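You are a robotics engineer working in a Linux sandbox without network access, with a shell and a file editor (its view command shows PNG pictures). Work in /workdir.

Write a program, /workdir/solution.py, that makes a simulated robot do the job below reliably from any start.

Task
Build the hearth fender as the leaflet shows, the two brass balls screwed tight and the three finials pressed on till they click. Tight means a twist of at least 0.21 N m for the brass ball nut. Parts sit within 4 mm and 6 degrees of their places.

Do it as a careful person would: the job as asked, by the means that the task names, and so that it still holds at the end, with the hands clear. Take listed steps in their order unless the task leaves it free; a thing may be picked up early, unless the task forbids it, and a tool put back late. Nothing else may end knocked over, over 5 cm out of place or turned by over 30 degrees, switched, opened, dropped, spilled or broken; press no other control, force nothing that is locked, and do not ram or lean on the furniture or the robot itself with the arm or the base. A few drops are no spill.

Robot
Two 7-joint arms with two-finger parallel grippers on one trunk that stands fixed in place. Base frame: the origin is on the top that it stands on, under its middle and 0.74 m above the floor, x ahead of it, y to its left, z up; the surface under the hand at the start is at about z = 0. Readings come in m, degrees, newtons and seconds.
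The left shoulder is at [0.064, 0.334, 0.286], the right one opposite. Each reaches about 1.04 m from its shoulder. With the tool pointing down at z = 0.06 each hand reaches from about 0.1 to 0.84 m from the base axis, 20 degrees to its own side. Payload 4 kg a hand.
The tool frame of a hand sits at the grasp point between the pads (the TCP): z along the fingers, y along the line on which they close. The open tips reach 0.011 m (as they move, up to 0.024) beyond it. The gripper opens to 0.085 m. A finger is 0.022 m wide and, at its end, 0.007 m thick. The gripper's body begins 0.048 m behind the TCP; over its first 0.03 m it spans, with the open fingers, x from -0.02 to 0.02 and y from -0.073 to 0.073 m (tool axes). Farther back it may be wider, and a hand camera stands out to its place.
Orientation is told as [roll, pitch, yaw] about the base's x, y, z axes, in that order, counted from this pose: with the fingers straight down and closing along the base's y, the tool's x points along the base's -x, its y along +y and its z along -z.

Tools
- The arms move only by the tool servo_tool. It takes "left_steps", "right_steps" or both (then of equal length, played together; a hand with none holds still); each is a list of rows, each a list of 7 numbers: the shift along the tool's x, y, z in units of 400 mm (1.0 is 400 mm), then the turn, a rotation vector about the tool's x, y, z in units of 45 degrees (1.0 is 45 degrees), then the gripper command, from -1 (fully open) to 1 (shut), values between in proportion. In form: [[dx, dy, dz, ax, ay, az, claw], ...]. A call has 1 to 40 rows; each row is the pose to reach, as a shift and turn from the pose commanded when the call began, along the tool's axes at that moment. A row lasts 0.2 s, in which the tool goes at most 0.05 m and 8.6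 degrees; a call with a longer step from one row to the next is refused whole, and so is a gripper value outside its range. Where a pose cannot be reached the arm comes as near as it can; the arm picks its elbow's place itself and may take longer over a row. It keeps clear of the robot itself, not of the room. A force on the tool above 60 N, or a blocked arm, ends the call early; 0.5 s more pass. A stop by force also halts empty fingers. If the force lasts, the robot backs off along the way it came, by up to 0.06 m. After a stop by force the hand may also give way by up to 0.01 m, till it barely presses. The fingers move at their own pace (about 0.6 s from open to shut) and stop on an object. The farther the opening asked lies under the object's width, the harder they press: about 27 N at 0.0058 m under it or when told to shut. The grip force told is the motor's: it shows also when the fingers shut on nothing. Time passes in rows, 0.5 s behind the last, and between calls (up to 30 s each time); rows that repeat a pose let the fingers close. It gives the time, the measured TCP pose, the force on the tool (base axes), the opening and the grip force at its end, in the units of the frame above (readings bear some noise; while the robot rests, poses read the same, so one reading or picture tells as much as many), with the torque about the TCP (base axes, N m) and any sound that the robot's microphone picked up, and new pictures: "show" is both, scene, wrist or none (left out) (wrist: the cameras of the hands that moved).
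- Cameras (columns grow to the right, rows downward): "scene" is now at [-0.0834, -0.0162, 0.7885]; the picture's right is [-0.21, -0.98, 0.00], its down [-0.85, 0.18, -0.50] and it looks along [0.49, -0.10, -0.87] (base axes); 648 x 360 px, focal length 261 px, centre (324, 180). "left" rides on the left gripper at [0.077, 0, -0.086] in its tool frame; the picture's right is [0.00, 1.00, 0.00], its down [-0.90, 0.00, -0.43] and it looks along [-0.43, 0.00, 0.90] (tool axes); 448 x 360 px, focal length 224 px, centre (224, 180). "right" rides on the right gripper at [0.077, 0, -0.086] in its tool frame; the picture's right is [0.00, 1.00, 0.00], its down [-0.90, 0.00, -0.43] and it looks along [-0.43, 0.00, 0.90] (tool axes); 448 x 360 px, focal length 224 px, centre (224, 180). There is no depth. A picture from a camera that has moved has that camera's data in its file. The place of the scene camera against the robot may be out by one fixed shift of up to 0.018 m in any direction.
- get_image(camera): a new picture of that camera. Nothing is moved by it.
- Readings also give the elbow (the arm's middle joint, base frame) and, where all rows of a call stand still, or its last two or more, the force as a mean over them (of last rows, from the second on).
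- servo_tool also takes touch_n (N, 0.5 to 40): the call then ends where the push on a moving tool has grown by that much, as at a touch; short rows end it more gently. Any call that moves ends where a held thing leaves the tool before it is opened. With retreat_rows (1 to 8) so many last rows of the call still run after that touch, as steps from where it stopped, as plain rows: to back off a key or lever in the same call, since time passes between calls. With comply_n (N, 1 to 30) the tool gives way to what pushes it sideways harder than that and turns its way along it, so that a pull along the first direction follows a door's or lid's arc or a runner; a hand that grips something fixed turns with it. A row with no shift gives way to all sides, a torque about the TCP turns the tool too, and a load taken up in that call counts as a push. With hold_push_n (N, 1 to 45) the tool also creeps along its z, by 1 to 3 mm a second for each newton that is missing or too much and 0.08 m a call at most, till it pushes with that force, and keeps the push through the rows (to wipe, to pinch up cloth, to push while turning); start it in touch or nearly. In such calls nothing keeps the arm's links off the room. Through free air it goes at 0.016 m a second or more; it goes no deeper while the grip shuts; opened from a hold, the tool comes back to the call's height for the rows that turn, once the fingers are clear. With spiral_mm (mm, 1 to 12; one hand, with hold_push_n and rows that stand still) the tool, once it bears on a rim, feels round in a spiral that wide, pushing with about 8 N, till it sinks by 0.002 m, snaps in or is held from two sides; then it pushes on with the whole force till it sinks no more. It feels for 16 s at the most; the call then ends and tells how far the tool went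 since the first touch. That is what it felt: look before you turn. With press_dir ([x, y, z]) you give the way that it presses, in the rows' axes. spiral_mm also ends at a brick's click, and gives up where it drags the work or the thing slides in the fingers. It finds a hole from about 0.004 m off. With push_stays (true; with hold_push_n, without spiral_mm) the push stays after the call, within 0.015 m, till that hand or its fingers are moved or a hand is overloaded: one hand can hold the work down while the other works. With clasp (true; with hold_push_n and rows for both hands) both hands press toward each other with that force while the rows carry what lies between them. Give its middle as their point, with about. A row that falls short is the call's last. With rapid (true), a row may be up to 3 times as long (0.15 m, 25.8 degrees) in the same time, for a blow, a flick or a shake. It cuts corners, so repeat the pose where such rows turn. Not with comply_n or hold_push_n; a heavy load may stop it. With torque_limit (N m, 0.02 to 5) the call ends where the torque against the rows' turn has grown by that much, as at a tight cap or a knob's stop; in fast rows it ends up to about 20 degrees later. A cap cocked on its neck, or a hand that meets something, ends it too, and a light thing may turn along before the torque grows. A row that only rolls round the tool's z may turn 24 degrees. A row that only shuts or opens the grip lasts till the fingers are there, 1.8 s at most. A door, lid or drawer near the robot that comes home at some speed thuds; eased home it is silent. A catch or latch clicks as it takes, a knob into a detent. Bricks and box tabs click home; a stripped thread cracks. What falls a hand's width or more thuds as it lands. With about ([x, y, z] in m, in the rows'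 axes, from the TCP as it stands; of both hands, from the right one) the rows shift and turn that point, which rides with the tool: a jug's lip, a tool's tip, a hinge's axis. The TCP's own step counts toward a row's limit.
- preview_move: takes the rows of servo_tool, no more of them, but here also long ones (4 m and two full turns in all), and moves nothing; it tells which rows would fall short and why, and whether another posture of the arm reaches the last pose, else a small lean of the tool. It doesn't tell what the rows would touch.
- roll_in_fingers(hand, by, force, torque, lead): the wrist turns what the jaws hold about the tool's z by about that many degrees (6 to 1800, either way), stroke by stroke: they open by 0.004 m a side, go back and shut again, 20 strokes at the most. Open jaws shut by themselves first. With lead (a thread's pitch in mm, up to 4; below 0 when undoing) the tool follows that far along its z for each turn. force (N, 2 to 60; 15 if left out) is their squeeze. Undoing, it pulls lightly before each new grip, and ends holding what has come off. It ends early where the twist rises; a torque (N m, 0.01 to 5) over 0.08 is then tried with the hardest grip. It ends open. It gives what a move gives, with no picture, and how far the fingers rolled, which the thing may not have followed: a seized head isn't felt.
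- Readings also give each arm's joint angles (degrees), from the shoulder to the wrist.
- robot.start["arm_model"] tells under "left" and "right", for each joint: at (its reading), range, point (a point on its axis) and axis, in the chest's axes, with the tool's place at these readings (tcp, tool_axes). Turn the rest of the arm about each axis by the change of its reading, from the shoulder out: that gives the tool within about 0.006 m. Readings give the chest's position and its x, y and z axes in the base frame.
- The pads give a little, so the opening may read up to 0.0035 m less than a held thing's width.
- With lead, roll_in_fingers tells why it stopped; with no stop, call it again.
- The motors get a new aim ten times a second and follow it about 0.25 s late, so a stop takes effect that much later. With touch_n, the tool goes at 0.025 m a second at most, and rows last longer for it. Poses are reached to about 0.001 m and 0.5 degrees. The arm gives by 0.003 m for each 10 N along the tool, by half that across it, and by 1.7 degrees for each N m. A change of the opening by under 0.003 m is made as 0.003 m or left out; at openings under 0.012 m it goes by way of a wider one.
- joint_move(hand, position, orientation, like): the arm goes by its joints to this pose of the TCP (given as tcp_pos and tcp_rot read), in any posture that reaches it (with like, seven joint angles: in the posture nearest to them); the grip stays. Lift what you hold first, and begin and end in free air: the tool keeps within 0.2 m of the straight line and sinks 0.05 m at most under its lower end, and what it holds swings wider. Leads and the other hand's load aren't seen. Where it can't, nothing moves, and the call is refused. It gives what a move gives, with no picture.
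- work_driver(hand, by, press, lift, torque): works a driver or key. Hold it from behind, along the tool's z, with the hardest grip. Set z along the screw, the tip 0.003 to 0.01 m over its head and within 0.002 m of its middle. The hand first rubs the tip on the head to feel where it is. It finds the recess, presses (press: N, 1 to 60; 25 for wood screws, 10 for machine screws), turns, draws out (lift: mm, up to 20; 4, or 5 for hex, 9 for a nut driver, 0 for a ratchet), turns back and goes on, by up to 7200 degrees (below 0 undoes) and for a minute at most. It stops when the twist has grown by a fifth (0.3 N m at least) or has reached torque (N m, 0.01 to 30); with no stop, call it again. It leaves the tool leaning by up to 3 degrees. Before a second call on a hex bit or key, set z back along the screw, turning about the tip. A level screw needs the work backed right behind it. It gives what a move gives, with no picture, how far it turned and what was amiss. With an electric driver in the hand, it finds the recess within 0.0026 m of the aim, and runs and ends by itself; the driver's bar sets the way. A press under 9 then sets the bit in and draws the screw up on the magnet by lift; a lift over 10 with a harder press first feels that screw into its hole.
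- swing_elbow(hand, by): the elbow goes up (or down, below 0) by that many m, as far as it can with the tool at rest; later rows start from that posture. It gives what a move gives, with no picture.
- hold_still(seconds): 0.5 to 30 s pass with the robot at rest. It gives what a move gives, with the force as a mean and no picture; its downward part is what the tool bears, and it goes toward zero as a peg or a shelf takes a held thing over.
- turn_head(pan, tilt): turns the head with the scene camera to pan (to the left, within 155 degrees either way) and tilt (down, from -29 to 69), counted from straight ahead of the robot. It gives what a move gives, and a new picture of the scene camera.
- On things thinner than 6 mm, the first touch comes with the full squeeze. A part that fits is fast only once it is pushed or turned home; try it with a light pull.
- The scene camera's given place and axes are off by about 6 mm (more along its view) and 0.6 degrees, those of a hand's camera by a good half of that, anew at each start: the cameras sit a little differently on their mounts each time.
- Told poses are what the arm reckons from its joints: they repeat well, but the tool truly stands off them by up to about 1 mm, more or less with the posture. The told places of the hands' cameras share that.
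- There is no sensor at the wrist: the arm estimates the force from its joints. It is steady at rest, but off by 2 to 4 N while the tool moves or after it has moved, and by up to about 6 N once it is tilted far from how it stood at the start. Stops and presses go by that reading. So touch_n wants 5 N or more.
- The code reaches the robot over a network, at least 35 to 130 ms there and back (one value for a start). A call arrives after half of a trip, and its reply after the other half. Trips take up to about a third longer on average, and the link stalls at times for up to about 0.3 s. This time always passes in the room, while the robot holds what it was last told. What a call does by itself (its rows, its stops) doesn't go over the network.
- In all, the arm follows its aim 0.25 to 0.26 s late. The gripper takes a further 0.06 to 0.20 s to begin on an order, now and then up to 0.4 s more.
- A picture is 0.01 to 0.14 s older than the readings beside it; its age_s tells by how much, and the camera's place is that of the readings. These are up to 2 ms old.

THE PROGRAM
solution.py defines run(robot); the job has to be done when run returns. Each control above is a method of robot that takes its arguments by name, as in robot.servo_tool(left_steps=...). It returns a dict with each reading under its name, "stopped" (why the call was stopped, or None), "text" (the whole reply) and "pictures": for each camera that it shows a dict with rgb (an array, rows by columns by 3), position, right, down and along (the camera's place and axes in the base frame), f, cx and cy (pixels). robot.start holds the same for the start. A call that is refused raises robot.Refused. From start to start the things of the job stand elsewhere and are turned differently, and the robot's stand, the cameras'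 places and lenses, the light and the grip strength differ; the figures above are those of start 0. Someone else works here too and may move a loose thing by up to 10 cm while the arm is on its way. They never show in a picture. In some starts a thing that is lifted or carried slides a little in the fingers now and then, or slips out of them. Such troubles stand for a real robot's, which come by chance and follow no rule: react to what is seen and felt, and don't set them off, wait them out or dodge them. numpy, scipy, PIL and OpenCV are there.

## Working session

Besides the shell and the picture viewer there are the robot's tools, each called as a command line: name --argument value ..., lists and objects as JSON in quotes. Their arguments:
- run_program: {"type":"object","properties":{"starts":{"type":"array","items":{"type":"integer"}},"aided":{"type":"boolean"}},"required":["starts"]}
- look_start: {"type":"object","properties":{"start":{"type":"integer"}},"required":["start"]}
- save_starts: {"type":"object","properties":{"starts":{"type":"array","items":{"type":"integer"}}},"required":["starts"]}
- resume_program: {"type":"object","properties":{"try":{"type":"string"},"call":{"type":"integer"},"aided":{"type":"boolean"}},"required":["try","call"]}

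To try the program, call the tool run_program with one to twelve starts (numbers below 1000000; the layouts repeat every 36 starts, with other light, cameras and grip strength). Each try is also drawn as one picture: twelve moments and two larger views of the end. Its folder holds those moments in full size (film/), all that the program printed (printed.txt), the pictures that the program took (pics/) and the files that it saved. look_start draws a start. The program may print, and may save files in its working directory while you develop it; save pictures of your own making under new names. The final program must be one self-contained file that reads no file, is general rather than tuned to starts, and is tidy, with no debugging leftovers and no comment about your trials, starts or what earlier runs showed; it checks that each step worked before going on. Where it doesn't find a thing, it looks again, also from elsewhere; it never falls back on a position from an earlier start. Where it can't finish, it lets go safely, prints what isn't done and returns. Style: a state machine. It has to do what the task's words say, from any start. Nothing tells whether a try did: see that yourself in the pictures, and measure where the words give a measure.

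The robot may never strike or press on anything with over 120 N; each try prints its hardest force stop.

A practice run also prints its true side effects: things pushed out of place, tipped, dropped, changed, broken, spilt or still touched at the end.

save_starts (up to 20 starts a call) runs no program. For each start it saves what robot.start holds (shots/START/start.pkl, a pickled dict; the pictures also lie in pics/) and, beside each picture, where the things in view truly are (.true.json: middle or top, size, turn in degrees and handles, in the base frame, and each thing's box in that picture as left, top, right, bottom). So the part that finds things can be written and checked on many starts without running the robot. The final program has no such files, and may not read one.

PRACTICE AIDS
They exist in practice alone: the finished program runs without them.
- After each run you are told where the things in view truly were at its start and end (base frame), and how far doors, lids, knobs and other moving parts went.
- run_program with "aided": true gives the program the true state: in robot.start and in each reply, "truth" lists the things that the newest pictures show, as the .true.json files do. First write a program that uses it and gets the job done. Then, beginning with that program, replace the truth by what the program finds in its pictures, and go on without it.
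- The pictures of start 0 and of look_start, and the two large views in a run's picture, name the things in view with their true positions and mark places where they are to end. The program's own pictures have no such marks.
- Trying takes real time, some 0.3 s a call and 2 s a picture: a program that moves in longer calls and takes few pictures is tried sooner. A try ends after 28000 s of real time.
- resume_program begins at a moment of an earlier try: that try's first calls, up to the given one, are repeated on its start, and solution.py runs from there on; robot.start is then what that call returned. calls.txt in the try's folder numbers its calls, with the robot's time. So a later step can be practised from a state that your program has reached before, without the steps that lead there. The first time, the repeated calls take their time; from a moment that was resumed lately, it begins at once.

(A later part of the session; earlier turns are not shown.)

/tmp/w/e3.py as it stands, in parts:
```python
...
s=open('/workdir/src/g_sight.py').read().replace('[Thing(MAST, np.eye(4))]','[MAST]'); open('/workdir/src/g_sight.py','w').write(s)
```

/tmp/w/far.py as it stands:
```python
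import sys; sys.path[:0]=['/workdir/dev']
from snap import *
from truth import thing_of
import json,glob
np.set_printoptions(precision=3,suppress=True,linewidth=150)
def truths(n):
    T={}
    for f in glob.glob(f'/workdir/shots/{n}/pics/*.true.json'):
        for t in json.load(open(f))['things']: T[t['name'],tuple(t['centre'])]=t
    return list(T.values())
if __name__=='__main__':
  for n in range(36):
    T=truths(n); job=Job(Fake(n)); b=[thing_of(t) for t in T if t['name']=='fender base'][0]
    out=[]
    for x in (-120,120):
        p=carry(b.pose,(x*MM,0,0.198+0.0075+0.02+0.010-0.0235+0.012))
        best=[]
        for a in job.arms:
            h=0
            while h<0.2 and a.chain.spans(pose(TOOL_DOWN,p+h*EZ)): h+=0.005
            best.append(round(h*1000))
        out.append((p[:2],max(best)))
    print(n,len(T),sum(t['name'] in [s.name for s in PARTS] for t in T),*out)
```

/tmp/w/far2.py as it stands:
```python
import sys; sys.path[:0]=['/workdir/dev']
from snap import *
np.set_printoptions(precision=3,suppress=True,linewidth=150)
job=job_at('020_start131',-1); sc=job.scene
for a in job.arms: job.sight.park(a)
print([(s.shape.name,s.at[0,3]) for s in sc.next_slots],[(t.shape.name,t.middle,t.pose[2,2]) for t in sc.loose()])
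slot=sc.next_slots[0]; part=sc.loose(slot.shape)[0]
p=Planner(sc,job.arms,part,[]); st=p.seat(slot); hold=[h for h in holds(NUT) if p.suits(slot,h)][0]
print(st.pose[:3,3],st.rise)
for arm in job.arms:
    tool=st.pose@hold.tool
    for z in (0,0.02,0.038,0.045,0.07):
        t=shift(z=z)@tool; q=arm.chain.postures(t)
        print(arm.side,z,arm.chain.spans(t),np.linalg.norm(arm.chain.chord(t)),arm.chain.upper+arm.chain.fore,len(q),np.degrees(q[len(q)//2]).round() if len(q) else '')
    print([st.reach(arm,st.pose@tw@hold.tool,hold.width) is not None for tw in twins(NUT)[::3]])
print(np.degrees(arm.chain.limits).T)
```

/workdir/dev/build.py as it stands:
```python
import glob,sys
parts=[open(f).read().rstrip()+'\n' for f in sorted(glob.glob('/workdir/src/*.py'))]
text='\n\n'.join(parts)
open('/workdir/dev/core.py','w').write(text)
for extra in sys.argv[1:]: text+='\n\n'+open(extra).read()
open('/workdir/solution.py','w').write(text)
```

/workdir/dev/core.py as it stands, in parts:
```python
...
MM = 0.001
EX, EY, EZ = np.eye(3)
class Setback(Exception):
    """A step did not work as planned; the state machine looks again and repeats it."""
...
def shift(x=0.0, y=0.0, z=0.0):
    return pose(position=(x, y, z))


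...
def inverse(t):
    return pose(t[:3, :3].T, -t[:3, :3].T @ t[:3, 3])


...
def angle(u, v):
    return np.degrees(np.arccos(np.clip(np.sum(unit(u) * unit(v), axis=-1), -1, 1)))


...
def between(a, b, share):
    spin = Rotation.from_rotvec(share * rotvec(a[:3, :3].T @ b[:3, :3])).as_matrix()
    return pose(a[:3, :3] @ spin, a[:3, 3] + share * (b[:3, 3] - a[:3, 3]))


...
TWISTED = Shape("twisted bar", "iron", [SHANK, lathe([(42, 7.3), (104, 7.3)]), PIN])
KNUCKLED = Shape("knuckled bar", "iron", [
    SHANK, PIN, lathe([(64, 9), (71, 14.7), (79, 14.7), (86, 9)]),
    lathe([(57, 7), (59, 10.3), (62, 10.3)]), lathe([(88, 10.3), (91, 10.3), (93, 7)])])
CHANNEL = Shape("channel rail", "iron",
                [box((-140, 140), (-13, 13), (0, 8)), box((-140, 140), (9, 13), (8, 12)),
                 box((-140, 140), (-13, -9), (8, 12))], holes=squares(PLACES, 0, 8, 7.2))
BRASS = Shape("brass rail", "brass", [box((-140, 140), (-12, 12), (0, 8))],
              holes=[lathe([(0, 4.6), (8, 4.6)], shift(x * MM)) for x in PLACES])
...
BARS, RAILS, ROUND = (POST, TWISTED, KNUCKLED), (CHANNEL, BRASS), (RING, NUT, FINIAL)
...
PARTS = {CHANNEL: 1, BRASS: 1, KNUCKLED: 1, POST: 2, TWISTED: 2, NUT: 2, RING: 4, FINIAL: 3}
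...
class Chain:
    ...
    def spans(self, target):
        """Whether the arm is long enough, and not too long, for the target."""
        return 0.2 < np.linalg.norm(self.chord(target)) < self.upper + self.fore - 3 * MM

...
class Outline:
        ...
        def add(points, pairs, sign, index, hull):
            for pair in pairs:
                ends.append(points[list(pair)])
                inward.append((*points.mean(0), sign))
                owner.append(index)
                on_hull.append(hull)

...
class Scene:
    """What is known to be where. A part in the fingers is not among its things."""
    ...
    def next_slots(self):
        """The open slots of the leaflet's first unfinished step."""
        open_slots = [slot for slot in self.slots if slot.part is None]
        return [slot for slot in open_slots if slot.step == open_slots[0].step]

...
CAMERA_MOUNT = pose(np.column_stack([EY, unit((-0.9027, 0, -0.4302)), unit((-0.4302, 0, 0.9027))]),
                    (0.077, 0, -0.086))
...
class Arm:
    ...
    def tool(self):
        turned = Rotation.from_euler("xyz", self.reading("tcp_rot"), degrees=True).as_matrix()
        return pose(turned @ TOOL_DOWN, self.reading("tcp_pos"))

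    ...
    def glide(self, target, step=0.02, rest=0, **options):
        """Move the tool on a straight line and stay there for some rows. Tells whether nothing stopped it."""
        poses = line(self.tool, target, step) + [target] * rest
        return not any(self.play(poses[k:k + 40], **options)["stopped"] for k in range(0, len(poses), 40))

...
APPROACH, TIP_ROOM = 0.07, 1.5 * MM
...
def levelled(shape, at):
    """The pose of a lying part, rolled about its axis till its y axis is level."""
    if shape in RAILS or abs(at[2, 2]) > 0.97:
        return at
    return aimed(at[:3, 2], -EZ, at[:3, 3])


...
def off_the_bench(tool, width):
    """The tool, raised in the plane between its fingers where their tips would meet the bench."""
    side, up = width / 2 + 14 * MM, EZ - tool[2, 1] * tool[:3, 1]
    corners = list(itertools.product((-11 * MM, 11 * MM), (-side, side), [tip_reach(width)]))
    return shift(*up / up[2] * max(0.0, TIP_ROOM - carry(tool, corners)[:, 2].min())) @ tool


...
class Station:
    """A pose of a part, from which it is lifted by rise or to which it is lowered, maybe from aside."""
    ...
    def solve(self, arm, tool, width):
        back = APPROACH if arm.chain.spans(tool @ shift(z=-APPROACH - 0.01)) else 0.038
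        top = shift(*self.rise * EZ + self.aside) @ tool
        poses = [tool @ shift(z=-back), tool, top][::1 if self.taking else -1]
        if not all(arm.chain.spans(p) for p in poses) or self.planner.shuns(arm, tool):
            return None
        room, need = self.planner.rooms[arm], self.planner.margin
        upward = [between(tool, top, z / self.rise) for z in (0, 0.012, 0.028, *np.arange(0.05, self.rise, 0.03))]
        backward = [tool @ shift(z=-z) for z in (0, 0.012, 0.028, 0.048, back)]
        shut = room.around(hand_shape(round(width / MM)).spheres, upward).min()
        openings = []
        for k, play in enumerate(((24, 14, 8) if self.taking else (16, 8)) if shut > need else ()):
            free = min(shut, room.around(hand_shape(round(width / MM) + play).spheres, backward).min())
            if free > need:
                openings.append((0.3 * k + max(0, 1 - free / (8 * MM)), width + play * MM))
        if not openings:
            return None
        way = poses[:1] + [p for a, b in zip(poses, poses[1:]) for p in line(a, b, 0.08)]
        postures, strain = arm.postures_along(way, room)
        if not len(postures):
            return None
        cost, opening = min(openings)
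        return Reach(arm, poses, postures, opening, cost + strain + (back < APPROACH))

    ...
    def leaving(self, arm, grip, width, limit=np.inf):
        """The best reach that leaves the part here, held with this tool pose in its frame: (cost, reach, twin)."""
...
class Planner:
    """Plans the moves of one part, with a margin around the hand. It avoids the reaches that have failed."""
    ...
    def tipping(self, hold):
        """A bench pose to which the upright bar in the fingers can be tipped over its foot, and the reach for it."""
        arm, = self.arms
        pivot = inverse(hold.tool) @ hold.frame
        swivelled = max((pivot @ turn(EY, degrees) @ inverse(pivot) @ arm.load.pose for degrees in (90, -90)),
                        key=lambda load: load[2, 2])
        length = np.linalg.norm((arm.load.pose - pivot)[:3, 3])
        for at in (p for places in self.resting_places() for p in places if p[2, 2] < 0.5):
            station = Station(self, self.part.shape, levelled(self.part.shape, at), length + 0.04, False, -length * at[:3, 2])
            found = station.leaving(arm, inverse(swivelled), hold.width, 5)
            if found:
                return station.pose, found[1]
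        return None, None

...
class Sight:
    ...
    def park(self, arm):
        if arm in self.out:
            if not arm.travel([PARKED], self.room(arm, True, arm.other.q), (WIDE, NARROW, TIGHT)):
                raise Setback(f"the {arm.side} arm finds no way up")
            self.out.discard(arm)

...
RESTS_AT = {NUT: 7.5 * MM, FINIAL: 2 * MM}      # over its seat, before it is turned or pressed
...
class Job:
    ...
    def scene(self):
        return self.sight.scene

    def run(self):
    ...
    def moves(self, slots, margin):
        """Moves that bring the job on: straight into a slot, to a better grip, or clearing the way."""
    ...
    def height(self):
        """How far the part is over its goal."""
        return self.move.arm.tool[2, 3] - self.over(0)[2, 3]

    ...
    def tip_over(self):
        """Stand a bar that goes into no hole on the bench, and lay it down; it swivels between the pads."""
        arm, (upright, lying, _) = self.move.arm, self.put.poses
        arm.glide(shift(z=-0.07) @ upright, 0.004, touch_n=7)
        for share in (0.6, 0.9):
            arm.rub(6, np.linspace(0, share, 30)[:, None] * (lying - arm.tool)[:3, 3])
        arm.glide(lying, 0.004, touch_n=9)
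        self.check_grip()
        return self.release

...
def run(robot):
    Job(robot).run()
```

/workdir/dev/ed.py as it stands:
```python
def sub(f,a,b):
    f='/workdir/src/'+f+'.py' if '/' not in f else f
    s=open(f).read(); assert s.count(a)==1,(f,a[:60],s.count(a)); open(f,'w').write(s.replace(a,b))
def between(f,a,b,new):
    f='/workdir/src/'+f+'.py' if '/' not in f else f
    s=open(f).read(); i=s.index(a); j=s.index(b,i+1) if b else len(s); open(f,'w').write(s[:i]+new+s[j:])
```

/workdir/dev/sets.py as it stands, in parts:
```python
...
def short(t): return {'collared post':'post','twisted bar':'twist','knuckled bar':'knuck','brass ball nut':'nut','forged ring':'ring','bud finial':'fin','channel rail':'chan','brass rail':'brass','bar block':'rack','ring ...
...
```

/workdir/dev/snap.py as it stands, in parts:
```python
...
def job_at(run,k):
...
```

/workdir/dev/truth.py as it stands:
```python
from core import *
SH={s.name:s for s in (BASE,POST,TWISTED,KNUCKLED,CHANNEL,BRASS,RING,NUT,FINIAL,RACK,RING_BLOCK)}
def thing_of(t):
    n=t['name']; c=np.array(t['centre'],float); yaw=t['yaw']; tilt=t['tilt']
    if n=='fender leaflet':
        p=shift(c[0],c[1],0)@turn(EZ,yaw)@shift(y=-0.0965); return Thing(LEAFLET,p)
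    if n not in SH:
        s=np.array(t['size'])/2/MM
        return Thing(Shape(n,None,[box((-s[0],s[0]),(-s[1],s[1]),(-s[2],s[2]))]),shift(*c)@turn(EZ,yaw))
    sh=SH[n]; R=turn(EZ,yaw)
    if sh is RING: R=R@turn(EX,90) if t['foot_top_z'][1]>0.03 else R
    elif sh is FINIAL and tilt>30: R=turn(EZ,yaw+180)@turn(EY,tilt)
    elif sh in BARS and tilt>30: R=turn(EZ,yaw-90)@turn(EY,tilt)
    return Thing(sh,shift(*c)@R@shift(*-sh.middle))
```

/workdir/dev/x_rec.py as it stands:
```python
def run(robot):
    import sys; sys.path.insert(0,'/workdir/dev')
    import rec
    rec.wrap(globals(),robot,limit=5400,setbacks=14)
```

```bash
cd /workdir && cat > /tmp/w/e6.py <<'EOF'
import sys; sys.path[:0]=['/workdir/dev']
from ed import *
between('f_plans','        back = APPROACH if','        poses = [tool @','''        """Near the end of the arm's reach the stretches are cut short."""
        back = APPROACH if arm.chain.spans(tool @ shift(z=-APPROACH - 0.01)) else 0.03
        rise = self.rise if arm.chain.spans(shift(z=self.rise + 0.01) @ tool) else self.rise - 0.015
        top = shift(*rise * EZ + self.aside) @ tool
''')
sub('f_plans','''[between(tool, top, z / self.rise) for z in (0, 0.012, 0.028, *np.arange(0.05, self.rise, 0.03))]''','''[between(tool, top, z / rise) for z in (0, 0.012, 0.028, *np.arange(0.05, rise, 0.03))]''')
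sub('f_plans','''for z in (0, 0.012, 0.028, 0.048, back)]''','''for z in np.minimum((0, 0.012, 0.028, 0.048, APPROACH), back)]''')
sub('f_plans','cost + strain + (back < APPROACH))','cost + strain + (back < APPROACH or rise < self.rise))')
EOF
python3 /tmp/w/e6.py && python3 dev/build.py dev/x_rec.py && python3 /tmp/w/far2.py | grep "^\[" ; cat > /tmp/w/fk2.py <<'EOF'
import sys; sys.path[:0]=['/workdir/dev','/tmp/w']
from snap import *
from truth import thing_of,SH
from far import truths
import core,time,io,contextlib,traceback
# dry run on the true layout; the bench is taken from a run with the same stand
S=Sight
S.picture=lambda s,a:type('P',(),dict(pose=a.tool@CAMERA_MOUNT))()
S.fit_load=lambda *a:None; S.watch_fender=lambda *a:True; Scene.sits=lambda *a,**k:True; S.look_around=lambda *a:None
core.adjust=lambda *a,**k:None; core.likeness=lambda *a:(1,0); core.examine=lambda *a:1; core.orient=lambda *a:1
def nosurvey(s): raise KeyError('no plan')
S.survey=nosurvey
def dry(job):
    fk=job.link.robot; st=fk.servo_tool; moves=[]
    def servo(**k):
        r=st(**k); m=job.move
        if m:
            r[m.arm.side+'_finger_gap']=max(r[m.arm.side+'_finger_gap'],m.hold.width)
            if k.get('touch_n') and m.arm.load and job.put:
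                job.link.reply=r; h=job.height()-(RESTS_AT.get(m.part.shape,0) if m.slot else 0)
                if h<0: r[m.arm.side+'_tcp_pos'][2]-=h
            if k.get('hold_push_n'): r['text']='heard: snap'
        return r
    fk.servo_tool=servo
    def roll(**k):
        fk.state[k['hand']+'_tcp_pos'][2]-=0.0075; return dict(fk.state,text='torque asked')
    fk.roll_in_fingers=roll
    ap=job.approach
    def approach():
        m=job.move; moves.append('%s%s%s%.0f'%(m.part.shape.name.split()[-1 if m.part.shape not in (TWISTED,KNUCKLED,CHANNEL,BRASS) else 0][:2],m.arm.side[0].upper(),'' if m.slot else '*',m.cost)); return ap()
    job.approach=approach
    job.sight.park(job.arms[0]); job.sight.park(job.arms[1]); job.begin=job.choose; t=time.time(); o=io.StringIO()
    try:
        with contextlib.redirect_stdout(o): job.run()
    except KeyError: o.write('NO PLAN for %s\n'%job.scene.next_slots[0].shape.name)
    return ' '.join(moves)+' | '+' / '.join(l for l in o.getvalue().splitlines() if not l.startswith('Step'))+' %.0fs'%(time.time()-t)
if __name__=='__main__':
  for a in sys.argv[1:]:
    print(a,dry(job_at(a,0)),flush=True)
EOF
python3 /tmp/w/fk2.py 020_start131 020_start141 > /tmp/w/fa.txt 2>&1 & python3 /tmp/w/fk2.py 020_start116 017_start86; wait; cat /tmp/w/fa.txt; python3 - <<'EOF'
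import sys; sys.path[:0]=['/workdir/dev','/tmp/w']
from far import *
for n in (15,18,19,20,22,24,25,26,27,31,34,35):
    T=truths(n); print(n,[(t['name'][:7],t['centre'][:2],t['tilt']) for t in T if t['name'] in ('knuckled bar',) or t['name'] not in [s.name for s in PARTS]])
EOF
```

```text
[('brass ball nut', np.float64(0.12))] [('bud finial', array([0.326, 0.153, 0.012]), np.float64(0.017451451930679256)), ('bud finial', array([0.061, 0.066, 0.012]), np.float64(0.01745319984481048)), ('bud finial', array([ 0.229, -0.051,  0.012]), np.float64(0.017452985881070054)), ('brass ball nut', array([ 0.35 , -0.099,  0.015]), np.float64(0.24453065995466344))]
[ 0.65  -0.014  0.198] 0.04500000000000001
[False, False, False, False, False, False, False, False]
[True, True, True, True, True, True, True, True]
[[-175. -126. -175.    2. -175. -117. -175.]
020_start116 poL3 poR2 knL*3 knL6 twR1 twR4 chL2 riL0 riR1 riL1 riL1 brR2 nuR1 nuL*4 nuR2 fiR4 fiR4 fiL5 | The fender is built. 40s
017_start86 poL3 poR3 knL5 twR2 twL4 chL2 riL1 riR1 riR1 riR1 brL1 nuL*1 nuL1 nuL*3 nuR2 fiL3 fiR4 fiL5 | The fender is built. 37s
020_start131 poL2 poL2 knL7 twL1 twL3 chL2 riR1 riR1 riR1 riR1 brR1 nuL1 nuL*4 nuR2 fiL3 fiR4 fiL4 | The fender is built. 36s
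020_start141 poL2 poL2 twL1 twL3 brL*3 knR*4 knL6 chL2 riR0 riL1 riR1 riL1 brL1 nuL*3 nuL0 nuR*3 nuL1 fiL4 fiL4 fiR5 | The fender is built. 45s
15 [('fender ', [0.357, 0.056], 0), ('knuckle', [0.477, 0.337], 95)]
18 [('fender ', [0.351, -0.285], 0), ('knuckle', [0.521, -0.039], 95)]
19 [('fender ', [0.531, -0.03], 0), ('knuckle', [0.76, 0.244], 95)]
20 [('fender ', [0.37, -0.281], 0), ('knuckle', [0.507, 0.029], 95), ('ring bl', [0.27, -0.585], 0)]
22 [('fender ', [0.36, -0.285], 0), ('knuckle', [0.438, 0.02], 95)]
24 [('fender ', [0.352, -0.044], 0), ('knuckle', [0.485, 0.238], 95)]
25 [('fender ', [0.342, -0.029], 0), ('knuckle', [0.526, 0.274], 95)]
26 [('fender ', [0.364, -0.356], 0), ('knuckle', [0.446, -0.095], 95)]
27 [('fender ', [0.378, -0.021], 0), ('knuckle', [0.235, 0.308], 95)]
31 [('fender ', [0.296, 0.02], 0), ('knuckle', [0.456, 0.31], 95)]
34 [('fender ', [0.36, 0.065], 0), ('knuckle', [0.422, 0.279], 95)]
35 [('fender ', [0.36, 0.065], 0), ('knuckle', [0.457, 0.285], 95)]
```

```bash
cd /workdir && cat dev/res.py; ls dev/x_*; cat dev/x_res*.py 2>/dev/null | head -40; cat > /tmp/w/tip.py <<'EOF'
import sys; sys.path[:0]=['/workdir/dev','/tmp/w']
from fk2 import *
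np.set_printoptions(precision=3,suppress=True,linewidth=150)
for run in sys.argv[1:]:
    job=job_at(run,0); job.sight.park(job.arms[0]); job.sight.park(job.arms[1])
    orig=job.insert; done=set()
    def insert():
        m=job.move
        if m.part.shape in BARS and m.slot and m.slot not in done and m.part.shape not in [s.shape for s in done]:
            done.add(m.slot); t=time.time()
            lying,put=Planner(job.scene,[m.arm],m.arm.held,[],MM).tipping(m.hold)
            print(run,m.part.shape.name,'hold',m.hold.frame[2,3],'lean %.0f'%angle(m.hold.frame[:3,2],-EZ),put and (put.poses[0][:3,3],put.poses[1][:3,3],put.poses[1][:3,2],lying[:3,2]),'%.1fs'%(time.time()-t))
            m.tries=2; raise Setback('test')
        if m.part.shape is CHANNEL: return None
        return orig()
    job.insert=insert
    def tip():
        job.move.arm.glide(job.put.poses[1]); return job.release
    job.tip_over=tip
    print(dry(job),flush=True)
EOF
python3 /tmp/w/tip.py 020_start141 020_start116 020_start108 > /tmp/w/fa.txt 2>&1 & python3 /tmp/w/tip.py 020_start113 016_start64 016_start59 2>&1; wait; cat /tmp/w/fa.txt
```

```text
"""Resume a recorded run at one of its snapshots, with the present code."""
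import sys; sys.path[:0]=['/workdir/dev']
import core,rec,recs,itertools,shutil
from recs import *
def resume(robot,run,call,hook=None,**opt):
    R=Run(run,upto=12); snaps=[int(s[-8:-4]) for s in R.snaps]; s=R.snap(snaps.index(call)); bench=R.bench
    shutil.copy(R.snaps[0],'.')
    before=list(itertools.takewhile(lambda c:c[0]<=call,calls(run)))
    last=[r for _,_,_,r in before if not isinstance(r,str) and 'left_tcp_pos' in r][-1]
    class Robot:
        start={**before[0][3],**last}
        def __getattr__(s,k): return getattr(robot,k)
    def make(_):
        job=core.Job(Robot()); scene=job.sight.scene=Scene(bench)
        scene.things=[Thing(SH[a],p) for a,p,_ in s['things']]
        for t,x in zip(scene.things,s['things']): t.score=x[2]
        for slot,i in zip(scene.slots,s['slots']): slot.part=None if i is None else scene.things[i]
        scene.clutter.keep(np.float64(s['clutter'])); job.sight.calibrated=True; job.sight.sweeps=1
        job.sight.out={a for a in job.arms if a.side in s['out']}
        for a in job.arms:
            e,c=s['cams'][a.side]; a.camera.error=e; a.camera.bench_colour=lambda c=c:c; a.opening=a.gap
        if scene.of(LEAFLET): scene.bench.keep_wall_behind(scene.of(LEAFLET)[0])
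        job.begin=lambda:job.choose
        if hook: hook(job)
        return job
    rec.wrap(vars(core),robot,make=make,before=before,**opt)
dev/x_aid.py
dev/x_rec.py
dev/x_study.py
dev/x_t1.py
poL0 poL0 poL0 knL*5 knL7 knL*3 knR6 twL0 twL0 twL1 chR2 | 020_start113 collared post hold 0.16 lean 0 None 0.2s / Setback: test / 020_start113 knuckled bar hold 0.115 lean 55 (array([0.525, 0.342, 0.191]), array([0.525, 0.456, 0.026]), array([ 0.   ,  0.764, -0.645]), array([ 0.   ,  0.996, -0.091])) 0.0s / Setback: test / 020_start113 twisted bar hold 0.16 lean 0 None 0.1s / Setback: test / Not done: channel rail (step 4), forged ring (step 5), forged ring (step 5), forged ring (step 5), forged ring (step 5), brass rail (step 6), brass ball nut (step 7), brass ball nut (step 7), bud finial (step 8), bud finial (step 8), bud finial (step 8) 20s
poL1 poR1 poL1 knL*5 knR1 knR1 twL1 twR1 twL1 chL2 | 016_start64 collared post hold 0.16 lean 0 None 0.2s / Setback: test / 016_start64 knuckled bar hold 0.16 lean 0 None 0.1s / Setback: test / 016_start64 twisted bar hold 0.16 lean 0 None 0.2s / Setback: test / Not done: channel rail (step 4), forged ring (step 5), forged ring (step 5), forged ring (step 5), forged ring (step 5), brass rail (step 6), brass ball nut (step 7), brass ball nut (step 7), bud finial (step 8), bud finial (step 8), bud finial (step 8) 13s
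poL2 poL1 poL2 knR*6 knL1 knL1 twL1 twL1 twL3 chL2 | 016_start59 collared post hold 0.166 lean 35 None 0.1s / Setback: test / 016_start59 knuckled bar hold 0.16 lean 15 None 0.2s / Setback: test / 016_start59 twisted bar hold 0.16 lean 25 None 0.2s / Setback: test / Not done: channel rail (step 4), forged ring (step 5), forged ring (step 5), forged ring (step 5), forged ring (step 5), brass rail (step 6), brass ball nut (step 7), brass ball nut (step 7), bud finial (step 8), bud finial (step 8), bud finial (step 8) 12s
poL2 poL2 poL2 twL1 twL1 twL3 brL*3 knR*4 knL6 knL5 chL2 | 020_start141 collared post hold 0.16 lean 25 None 0.1s / Setback: test / 020_start141 twisted bar hold 0.16 lean 15 None 0.1s / Setback: test / 020_start141 knuckled bar hold 0.115 lean 65 None 0.1s / Setback: test / Not done: channel rail (step 4), forged ring (step 5), forged ring (step 5), forged ring (step 5), forged ring (step 5), brass rail (step 6), brass ball nut (step 7), brass ball nut (step 7), bud finial (step 8), bud finial (step 8), bud finial (step 8) 14s
poL3 poR1 poR2 knL*3 knL6 knL5 twR1 twR1 twR4 chL2 | 020_start116 collared post hold 0.166 lean 35 None 0.1s / Setback: test / 020_start116 knuckled bar hold 0.115 lean 55 (array([0.421, 0.182, 0.191]), array([0.478, 0.28 , 0.026]), array([ 0.382,  0.661, -0.645]), array([ 0.498,  0.862, -0.091])) 0.1s / Setback: test / 020_start116 twisted bar hold 0.16 lean 25 None 0.1s / Setback: test / Not done: channel rail (step 4), forged ring (step 5), forged ring (step 5), forged ring (step 5), forged ring (step 5), brass rail (step 6), brass ball nut (step 7), brass ball nut (step 7), bud finial (step 8), bud finial (step 8), bud finial (step 8) 14s
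poR0 poR0 poL0 knL*7 knL6 knL7 twR1 twR0 twR1 chL2 | 020_start108 collared post hold 0.16 lean 0 None 0.2s / Setback: test / 020_start108 knuckled bar hold 0.115 lean 45 (array([0.383, 0.047, 0.192]), array([0.482, 0.104, 0.027]), array([ 0.554,  0.32 , -0.768]), array([ 0.862,  0.498, -0.091])) 0.0s / Setback: test / 020_start108 twisted bar hold 0.16 lean 0 None 0.2s / Setback: test / Not done: channel rail (step 4), forged ring (step 5), forged ring (step 5), forged ring (step 5), forged ring (step 5), brass rail (step 6), brass ball nut (step 7), brass ball nut (step 7), bud finial (step 8), bud finial (step 8), bud finial (step 8) 14s
```

```bash
cd /workdir && cat > /tmp/w/e7.py <<'EOF'
import sys; sys.path[:0]=['/workdir/dev']
from ed import *
between('f_plans','            station = Station(self, self.part.shape, levelled','        return None, None','''            over = shift(z=hold.depth) @ levelled(shape, at)        # the finger tips stand out under the bar
            station = Station(self, shape, over, length + 0.02, False, -length * at[:3, 2])
            found = station.leaving(arm, inverse(swivelled), hold.width, 5)
            if found:
                return at, found[1]
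''')
sub('f_plans','''        arm, = self.arms
        pivot = inverse(hold.tool) @ hold.frame
''','''        arm, shape, pivot = self.arms[0], self.part.shape, inverse(hold.tool) @ hold.frame
''')
sub('h_job','''        arm.glide(lying, 0.004, touch_n=9)
''','''        arm.glide(off_the_bench(shift(z=-0.02) @ lying, self.move.hold.width), 0.004, touch_n=9)
''')
sub('h_job','shift(z=-0.07) @ upright','shift(z=-0.08) @ upright')
EOF
python3 /tmp/w/e7.py && python3 dev/build.py dev/x_rec.py; python3 /tmp/w/tip.py 020_start141 020_start116 020_start108 > /tmp/w/fa.txt 2>&1 & python3 /tmp/w/tip.py 020_start113 016_start64 016_start59 > /tmp/w/fb.txt 2>&1; wait; cat /tmp/w/fb.txt /tmp/w/fa.txt | sed 's/Not done.*//; s/array//g; s/Setback: test//g; s/  */ /g'
```

```text
poL0 poL0 poL*2 poL6 knL*5 knL7 knL*3 knR6 twL0 twL0 twL*6 twL0 chR2 | 020_start113 collared post hold 0.16 lean 0 (([0.477, 0.475, 0.21 ]), ([0.637, 0.475, 0.038]), ([ 0.047, -0. , -0.999]), ([0.999, 0. , 0.047])) 0.0s / / 020_start113 knuckled bar hold 0.115 lean 55 (([0.525, 0.342, 0.182]), ([0.525, 0.456, 0.037]), ([ 0. , 0.764, -0.645]), ([ 0. , 0.996, -0.091])) 0.0s / / 020_start113 twisted bar hold 0.16 lean 0 (([0.476, 0.365, 0.211]), ([0.556, 0.503, 0.031]), ([ 0., -0., -1.]), ([0.5 , 0.866, 0. ])) 0.0s / / 
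poL1 poL1 poL8 knL*5 knL1 knL*8 knR1 twL1 twR1 twL*6 twL1 chL2 | 016_start64 collared post hold 0.16 lean 0 (([0.526, 0.34 , 0.21 ]), ([0.606, 0.478, 0.038]), ([ 0.024, 0.041, -0.999]), ([0.499, 0.865, 0.047])) 0.0s / / 016_start64 knuckled bar hold 0.16 lean 0 (([0.427, 0.4 , 0.226]), ([0.587, 0.4 , 0.031]), ([-0.091, -0. , -0.996]), ([ 0.996, 0. , -0.091])) 0.0s / / 016_start64 twisted bar hold 0.16 lean 0 (([0.426, 0.4 , 0.211]), ([0.586, 0.4 , 0.031]), ([ 0., 0., -1.]), ([1., 0., 0.])) 0.0s / / 
poL2 poL3 poL6 poR6 poR6 poL6 poR6 poL6 poL6 poR7 poL7 poL7 knR*6 knL1 knL6 twL1 twL3 twL7 chL2 | 016_start59 collared post hold 0.166 lean 35 (([ 0.205, -0.15 , 0.214]), ([ 0.04 , -0.15 , 0.035]), ([-0.612, 0. , -0.791]), ([-0.999, 0. , 0.047])) 0.1s / / 016_start59 knuckled bar hold 0.16 lean 15 (([ 0.001, -0.15 , 0.226]), ([ 0.16 , -0.15 , 0.031]), ([ 0.17 , -0. , -0.985]), ([ 0.996, 0. , -0.091])) 0.0s / / 016_start59 twisted bar hold 0.16 lean 25 (([-0.001, -0.15 , 0.211]), ([ 0.159, -0.15 , 0.031]), ([ 0.423, 0. , -0.906]), ([1., 0., 0.])) 0.0s / / 
poL2 poL2 poL5 twL1 twL3 twL7 brL*3 knR*4 knL6 knL5 chL2 | 020_start141 collared post hold 0.16 lean 25 (([0.425, 0.225, 0.21 ]), ([0.585, 0.225, 0.037]), ([ 0.465, -0. , -0.885]), ([0.999, 0. , 0.047])) 0.0s / / 020_start141 twisted bar hold 0.16 lean 25 (([0.424, 0.225, 0.211]), ([0.584, 0.225, 0.031]), ([ 0.423, -0. , -0.906]), ([1., 0., 0.])) 0.0s / / 020_start141 knuckled bar hold 0.115 lean 65 None 0.1s / / 
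poL3 poR2 poL5 knL*4 knL6 knL5 twR1 twR4 twL6 chL3 | 020_start116 collared post hold 0.166 lean 35 (([0.495, 0.325, 0.214]), ([0.66 , 0.325, 0.035]), ([ 0.612, -0. , -0.791]), ([0.999, 0. , 0.047])) 0.0s / / 020_start116 knuckled bar hold 0.115 lean 65 (([0.42 , 0.18 , 0.179]), ([0.478, 0.279, 0.034]), ([ 0.432, 0.748, -0.503]), ([ 0.498, 0.862, -0.091])) 0.0s / / 020_start116 twisted bar hold 0.16 lean 25 (([0.35 , 0.013, 0.211]), ([0.43 , 0.151, 0.031]), ([ 0.211, 0.366, -0.906]), ([0.5 , 0.866, 0. ])) 0.0s / / 
poR0 poR0 poL5 poR6 poL6 knL*7 knL6 knL7 twR1 twR1 twL*7 twR1 chL2 | 020_start108 collared post hold 0.16 lean 0 (([0.027, 0.125, 0.21 ]), ([0.187, 0.125, 0.038]), ([ 0.047, 0. , -0.999]), ([0.999, 0. , 0.047])) 0.0s / / 020_start108 knuckled bar hold 0.115 lean 45 (([0.383, 0.047, 0.183]), ([0.482, 0.104, 0.038]), ([ 0.554, 0.32 , -0.768]), ([ 0.862, 0.498, -0.091])) 0.0s / / 020_start108 twisted bar hold 0.16 lean 0 (([0.027, 0.125, 0.211]), ([0.186, 0.125, 0.031]), ([ 0., -0., -1.]), ([1., 0., 0.])) 0.0s / / 
```

```bash
cd /workdir && cat > /tmp/w/fe.py <<'EOF'
import re,glob,numpy as np
rows=[]
for f in sorted(glob.glob('/workdir/runs/0[12][07]_*/log.txt')):
    if '/010_' in f: continue
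    prev=None; shape=None
    for l in open(f):
        if l.startswith('  move'): shape=l.split()[2][:4]
        if l.startswith('  fender ') and ' err ' in l:
            v=[np.array(eval(x)) for x in re.findall(r'\[[^\]]*\]',l)]; s=float(l.split()[2])
            e=np.hypot(*v[2][:2]); rows.append((s,np.hypot(*v[0][:2]),abs(v[1][2]),e,shape,f[14:26])); 
R=np.array([r[:4] for r in rows]); print(len(R))
for lo,hi in((0,.35),(.35,.45),(.45,.55),(.55,.65),(.65,1)):
    s=R[(R[:,0]>=lo)&(R[:,0]<hi)]
    print(lo,hi,len(s),'shift p50/p90/max',np.percentile(s[:,1],[50,90,100]).round(1),'err',np.percentile(s[:,3],[50,90,100]).round(1))
for r in rows:
    if r[1]>3 or r[3]>3.3: print(np.round(r[:4],2),*r[4:])
EOF
python3 /tmp/w/fe.py
```

```text
216
0 0.35 24 shift p50/p90/max [0. 0. 0.] err [1.7 2.4 2.6]
0.35 0.45 4 shift p50/p90/max [2.2 4.5 5.4] err [1.8 3.5 4.2]
0.45 0.55 7 shift p50/p90/max [1.7 3.  3.2] err [1.3 4.  4.7]
0.55 0.65 33 shift p50/p90/max [1.1 2.3 3.5] err [1.6 3.3 3.9]
0.65 1 148 shift p50/p90/max [1.1 2.6 4.3] err [1.6 2.5 3.3]
[0.54 3.21 0.6  1.3 ] fini 020_start108
[0.58 3.47 0.7  2.2 ] ball 020_start113
[0.4  5.41 1.1  4.22] fini 020_start113
[0.73 3.39 0.1  1.8 ] post 020_start114
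[0.71 3.23 0.2  1.12] bar 020_start114
[0.76 3.53 0.2  2.21] bar 020_start116
[0.67 4.27 0.3  2.  ] bar 020_start121
[0.71 3.49 0.2  1.53] ring 020_start125
[0.7 4.2 0.1 2.6] ring 020_start125
[0.59 1.8  0.1  3.65] post 020_start129
[0.59 1.36 0.2  3.44] post 020_start129
[0.62 1.46 0.1  3.52] bar 020_start129
[0.45 2.19 0.1  4.74] ball 020_start129
[0.6  0.86 0.3  3.86] fini 020_start129
[0.52 1.55 0.2  3.47] fini 020_start129
[0.68 3.3  0.1  1.17] bar 020_start136
```

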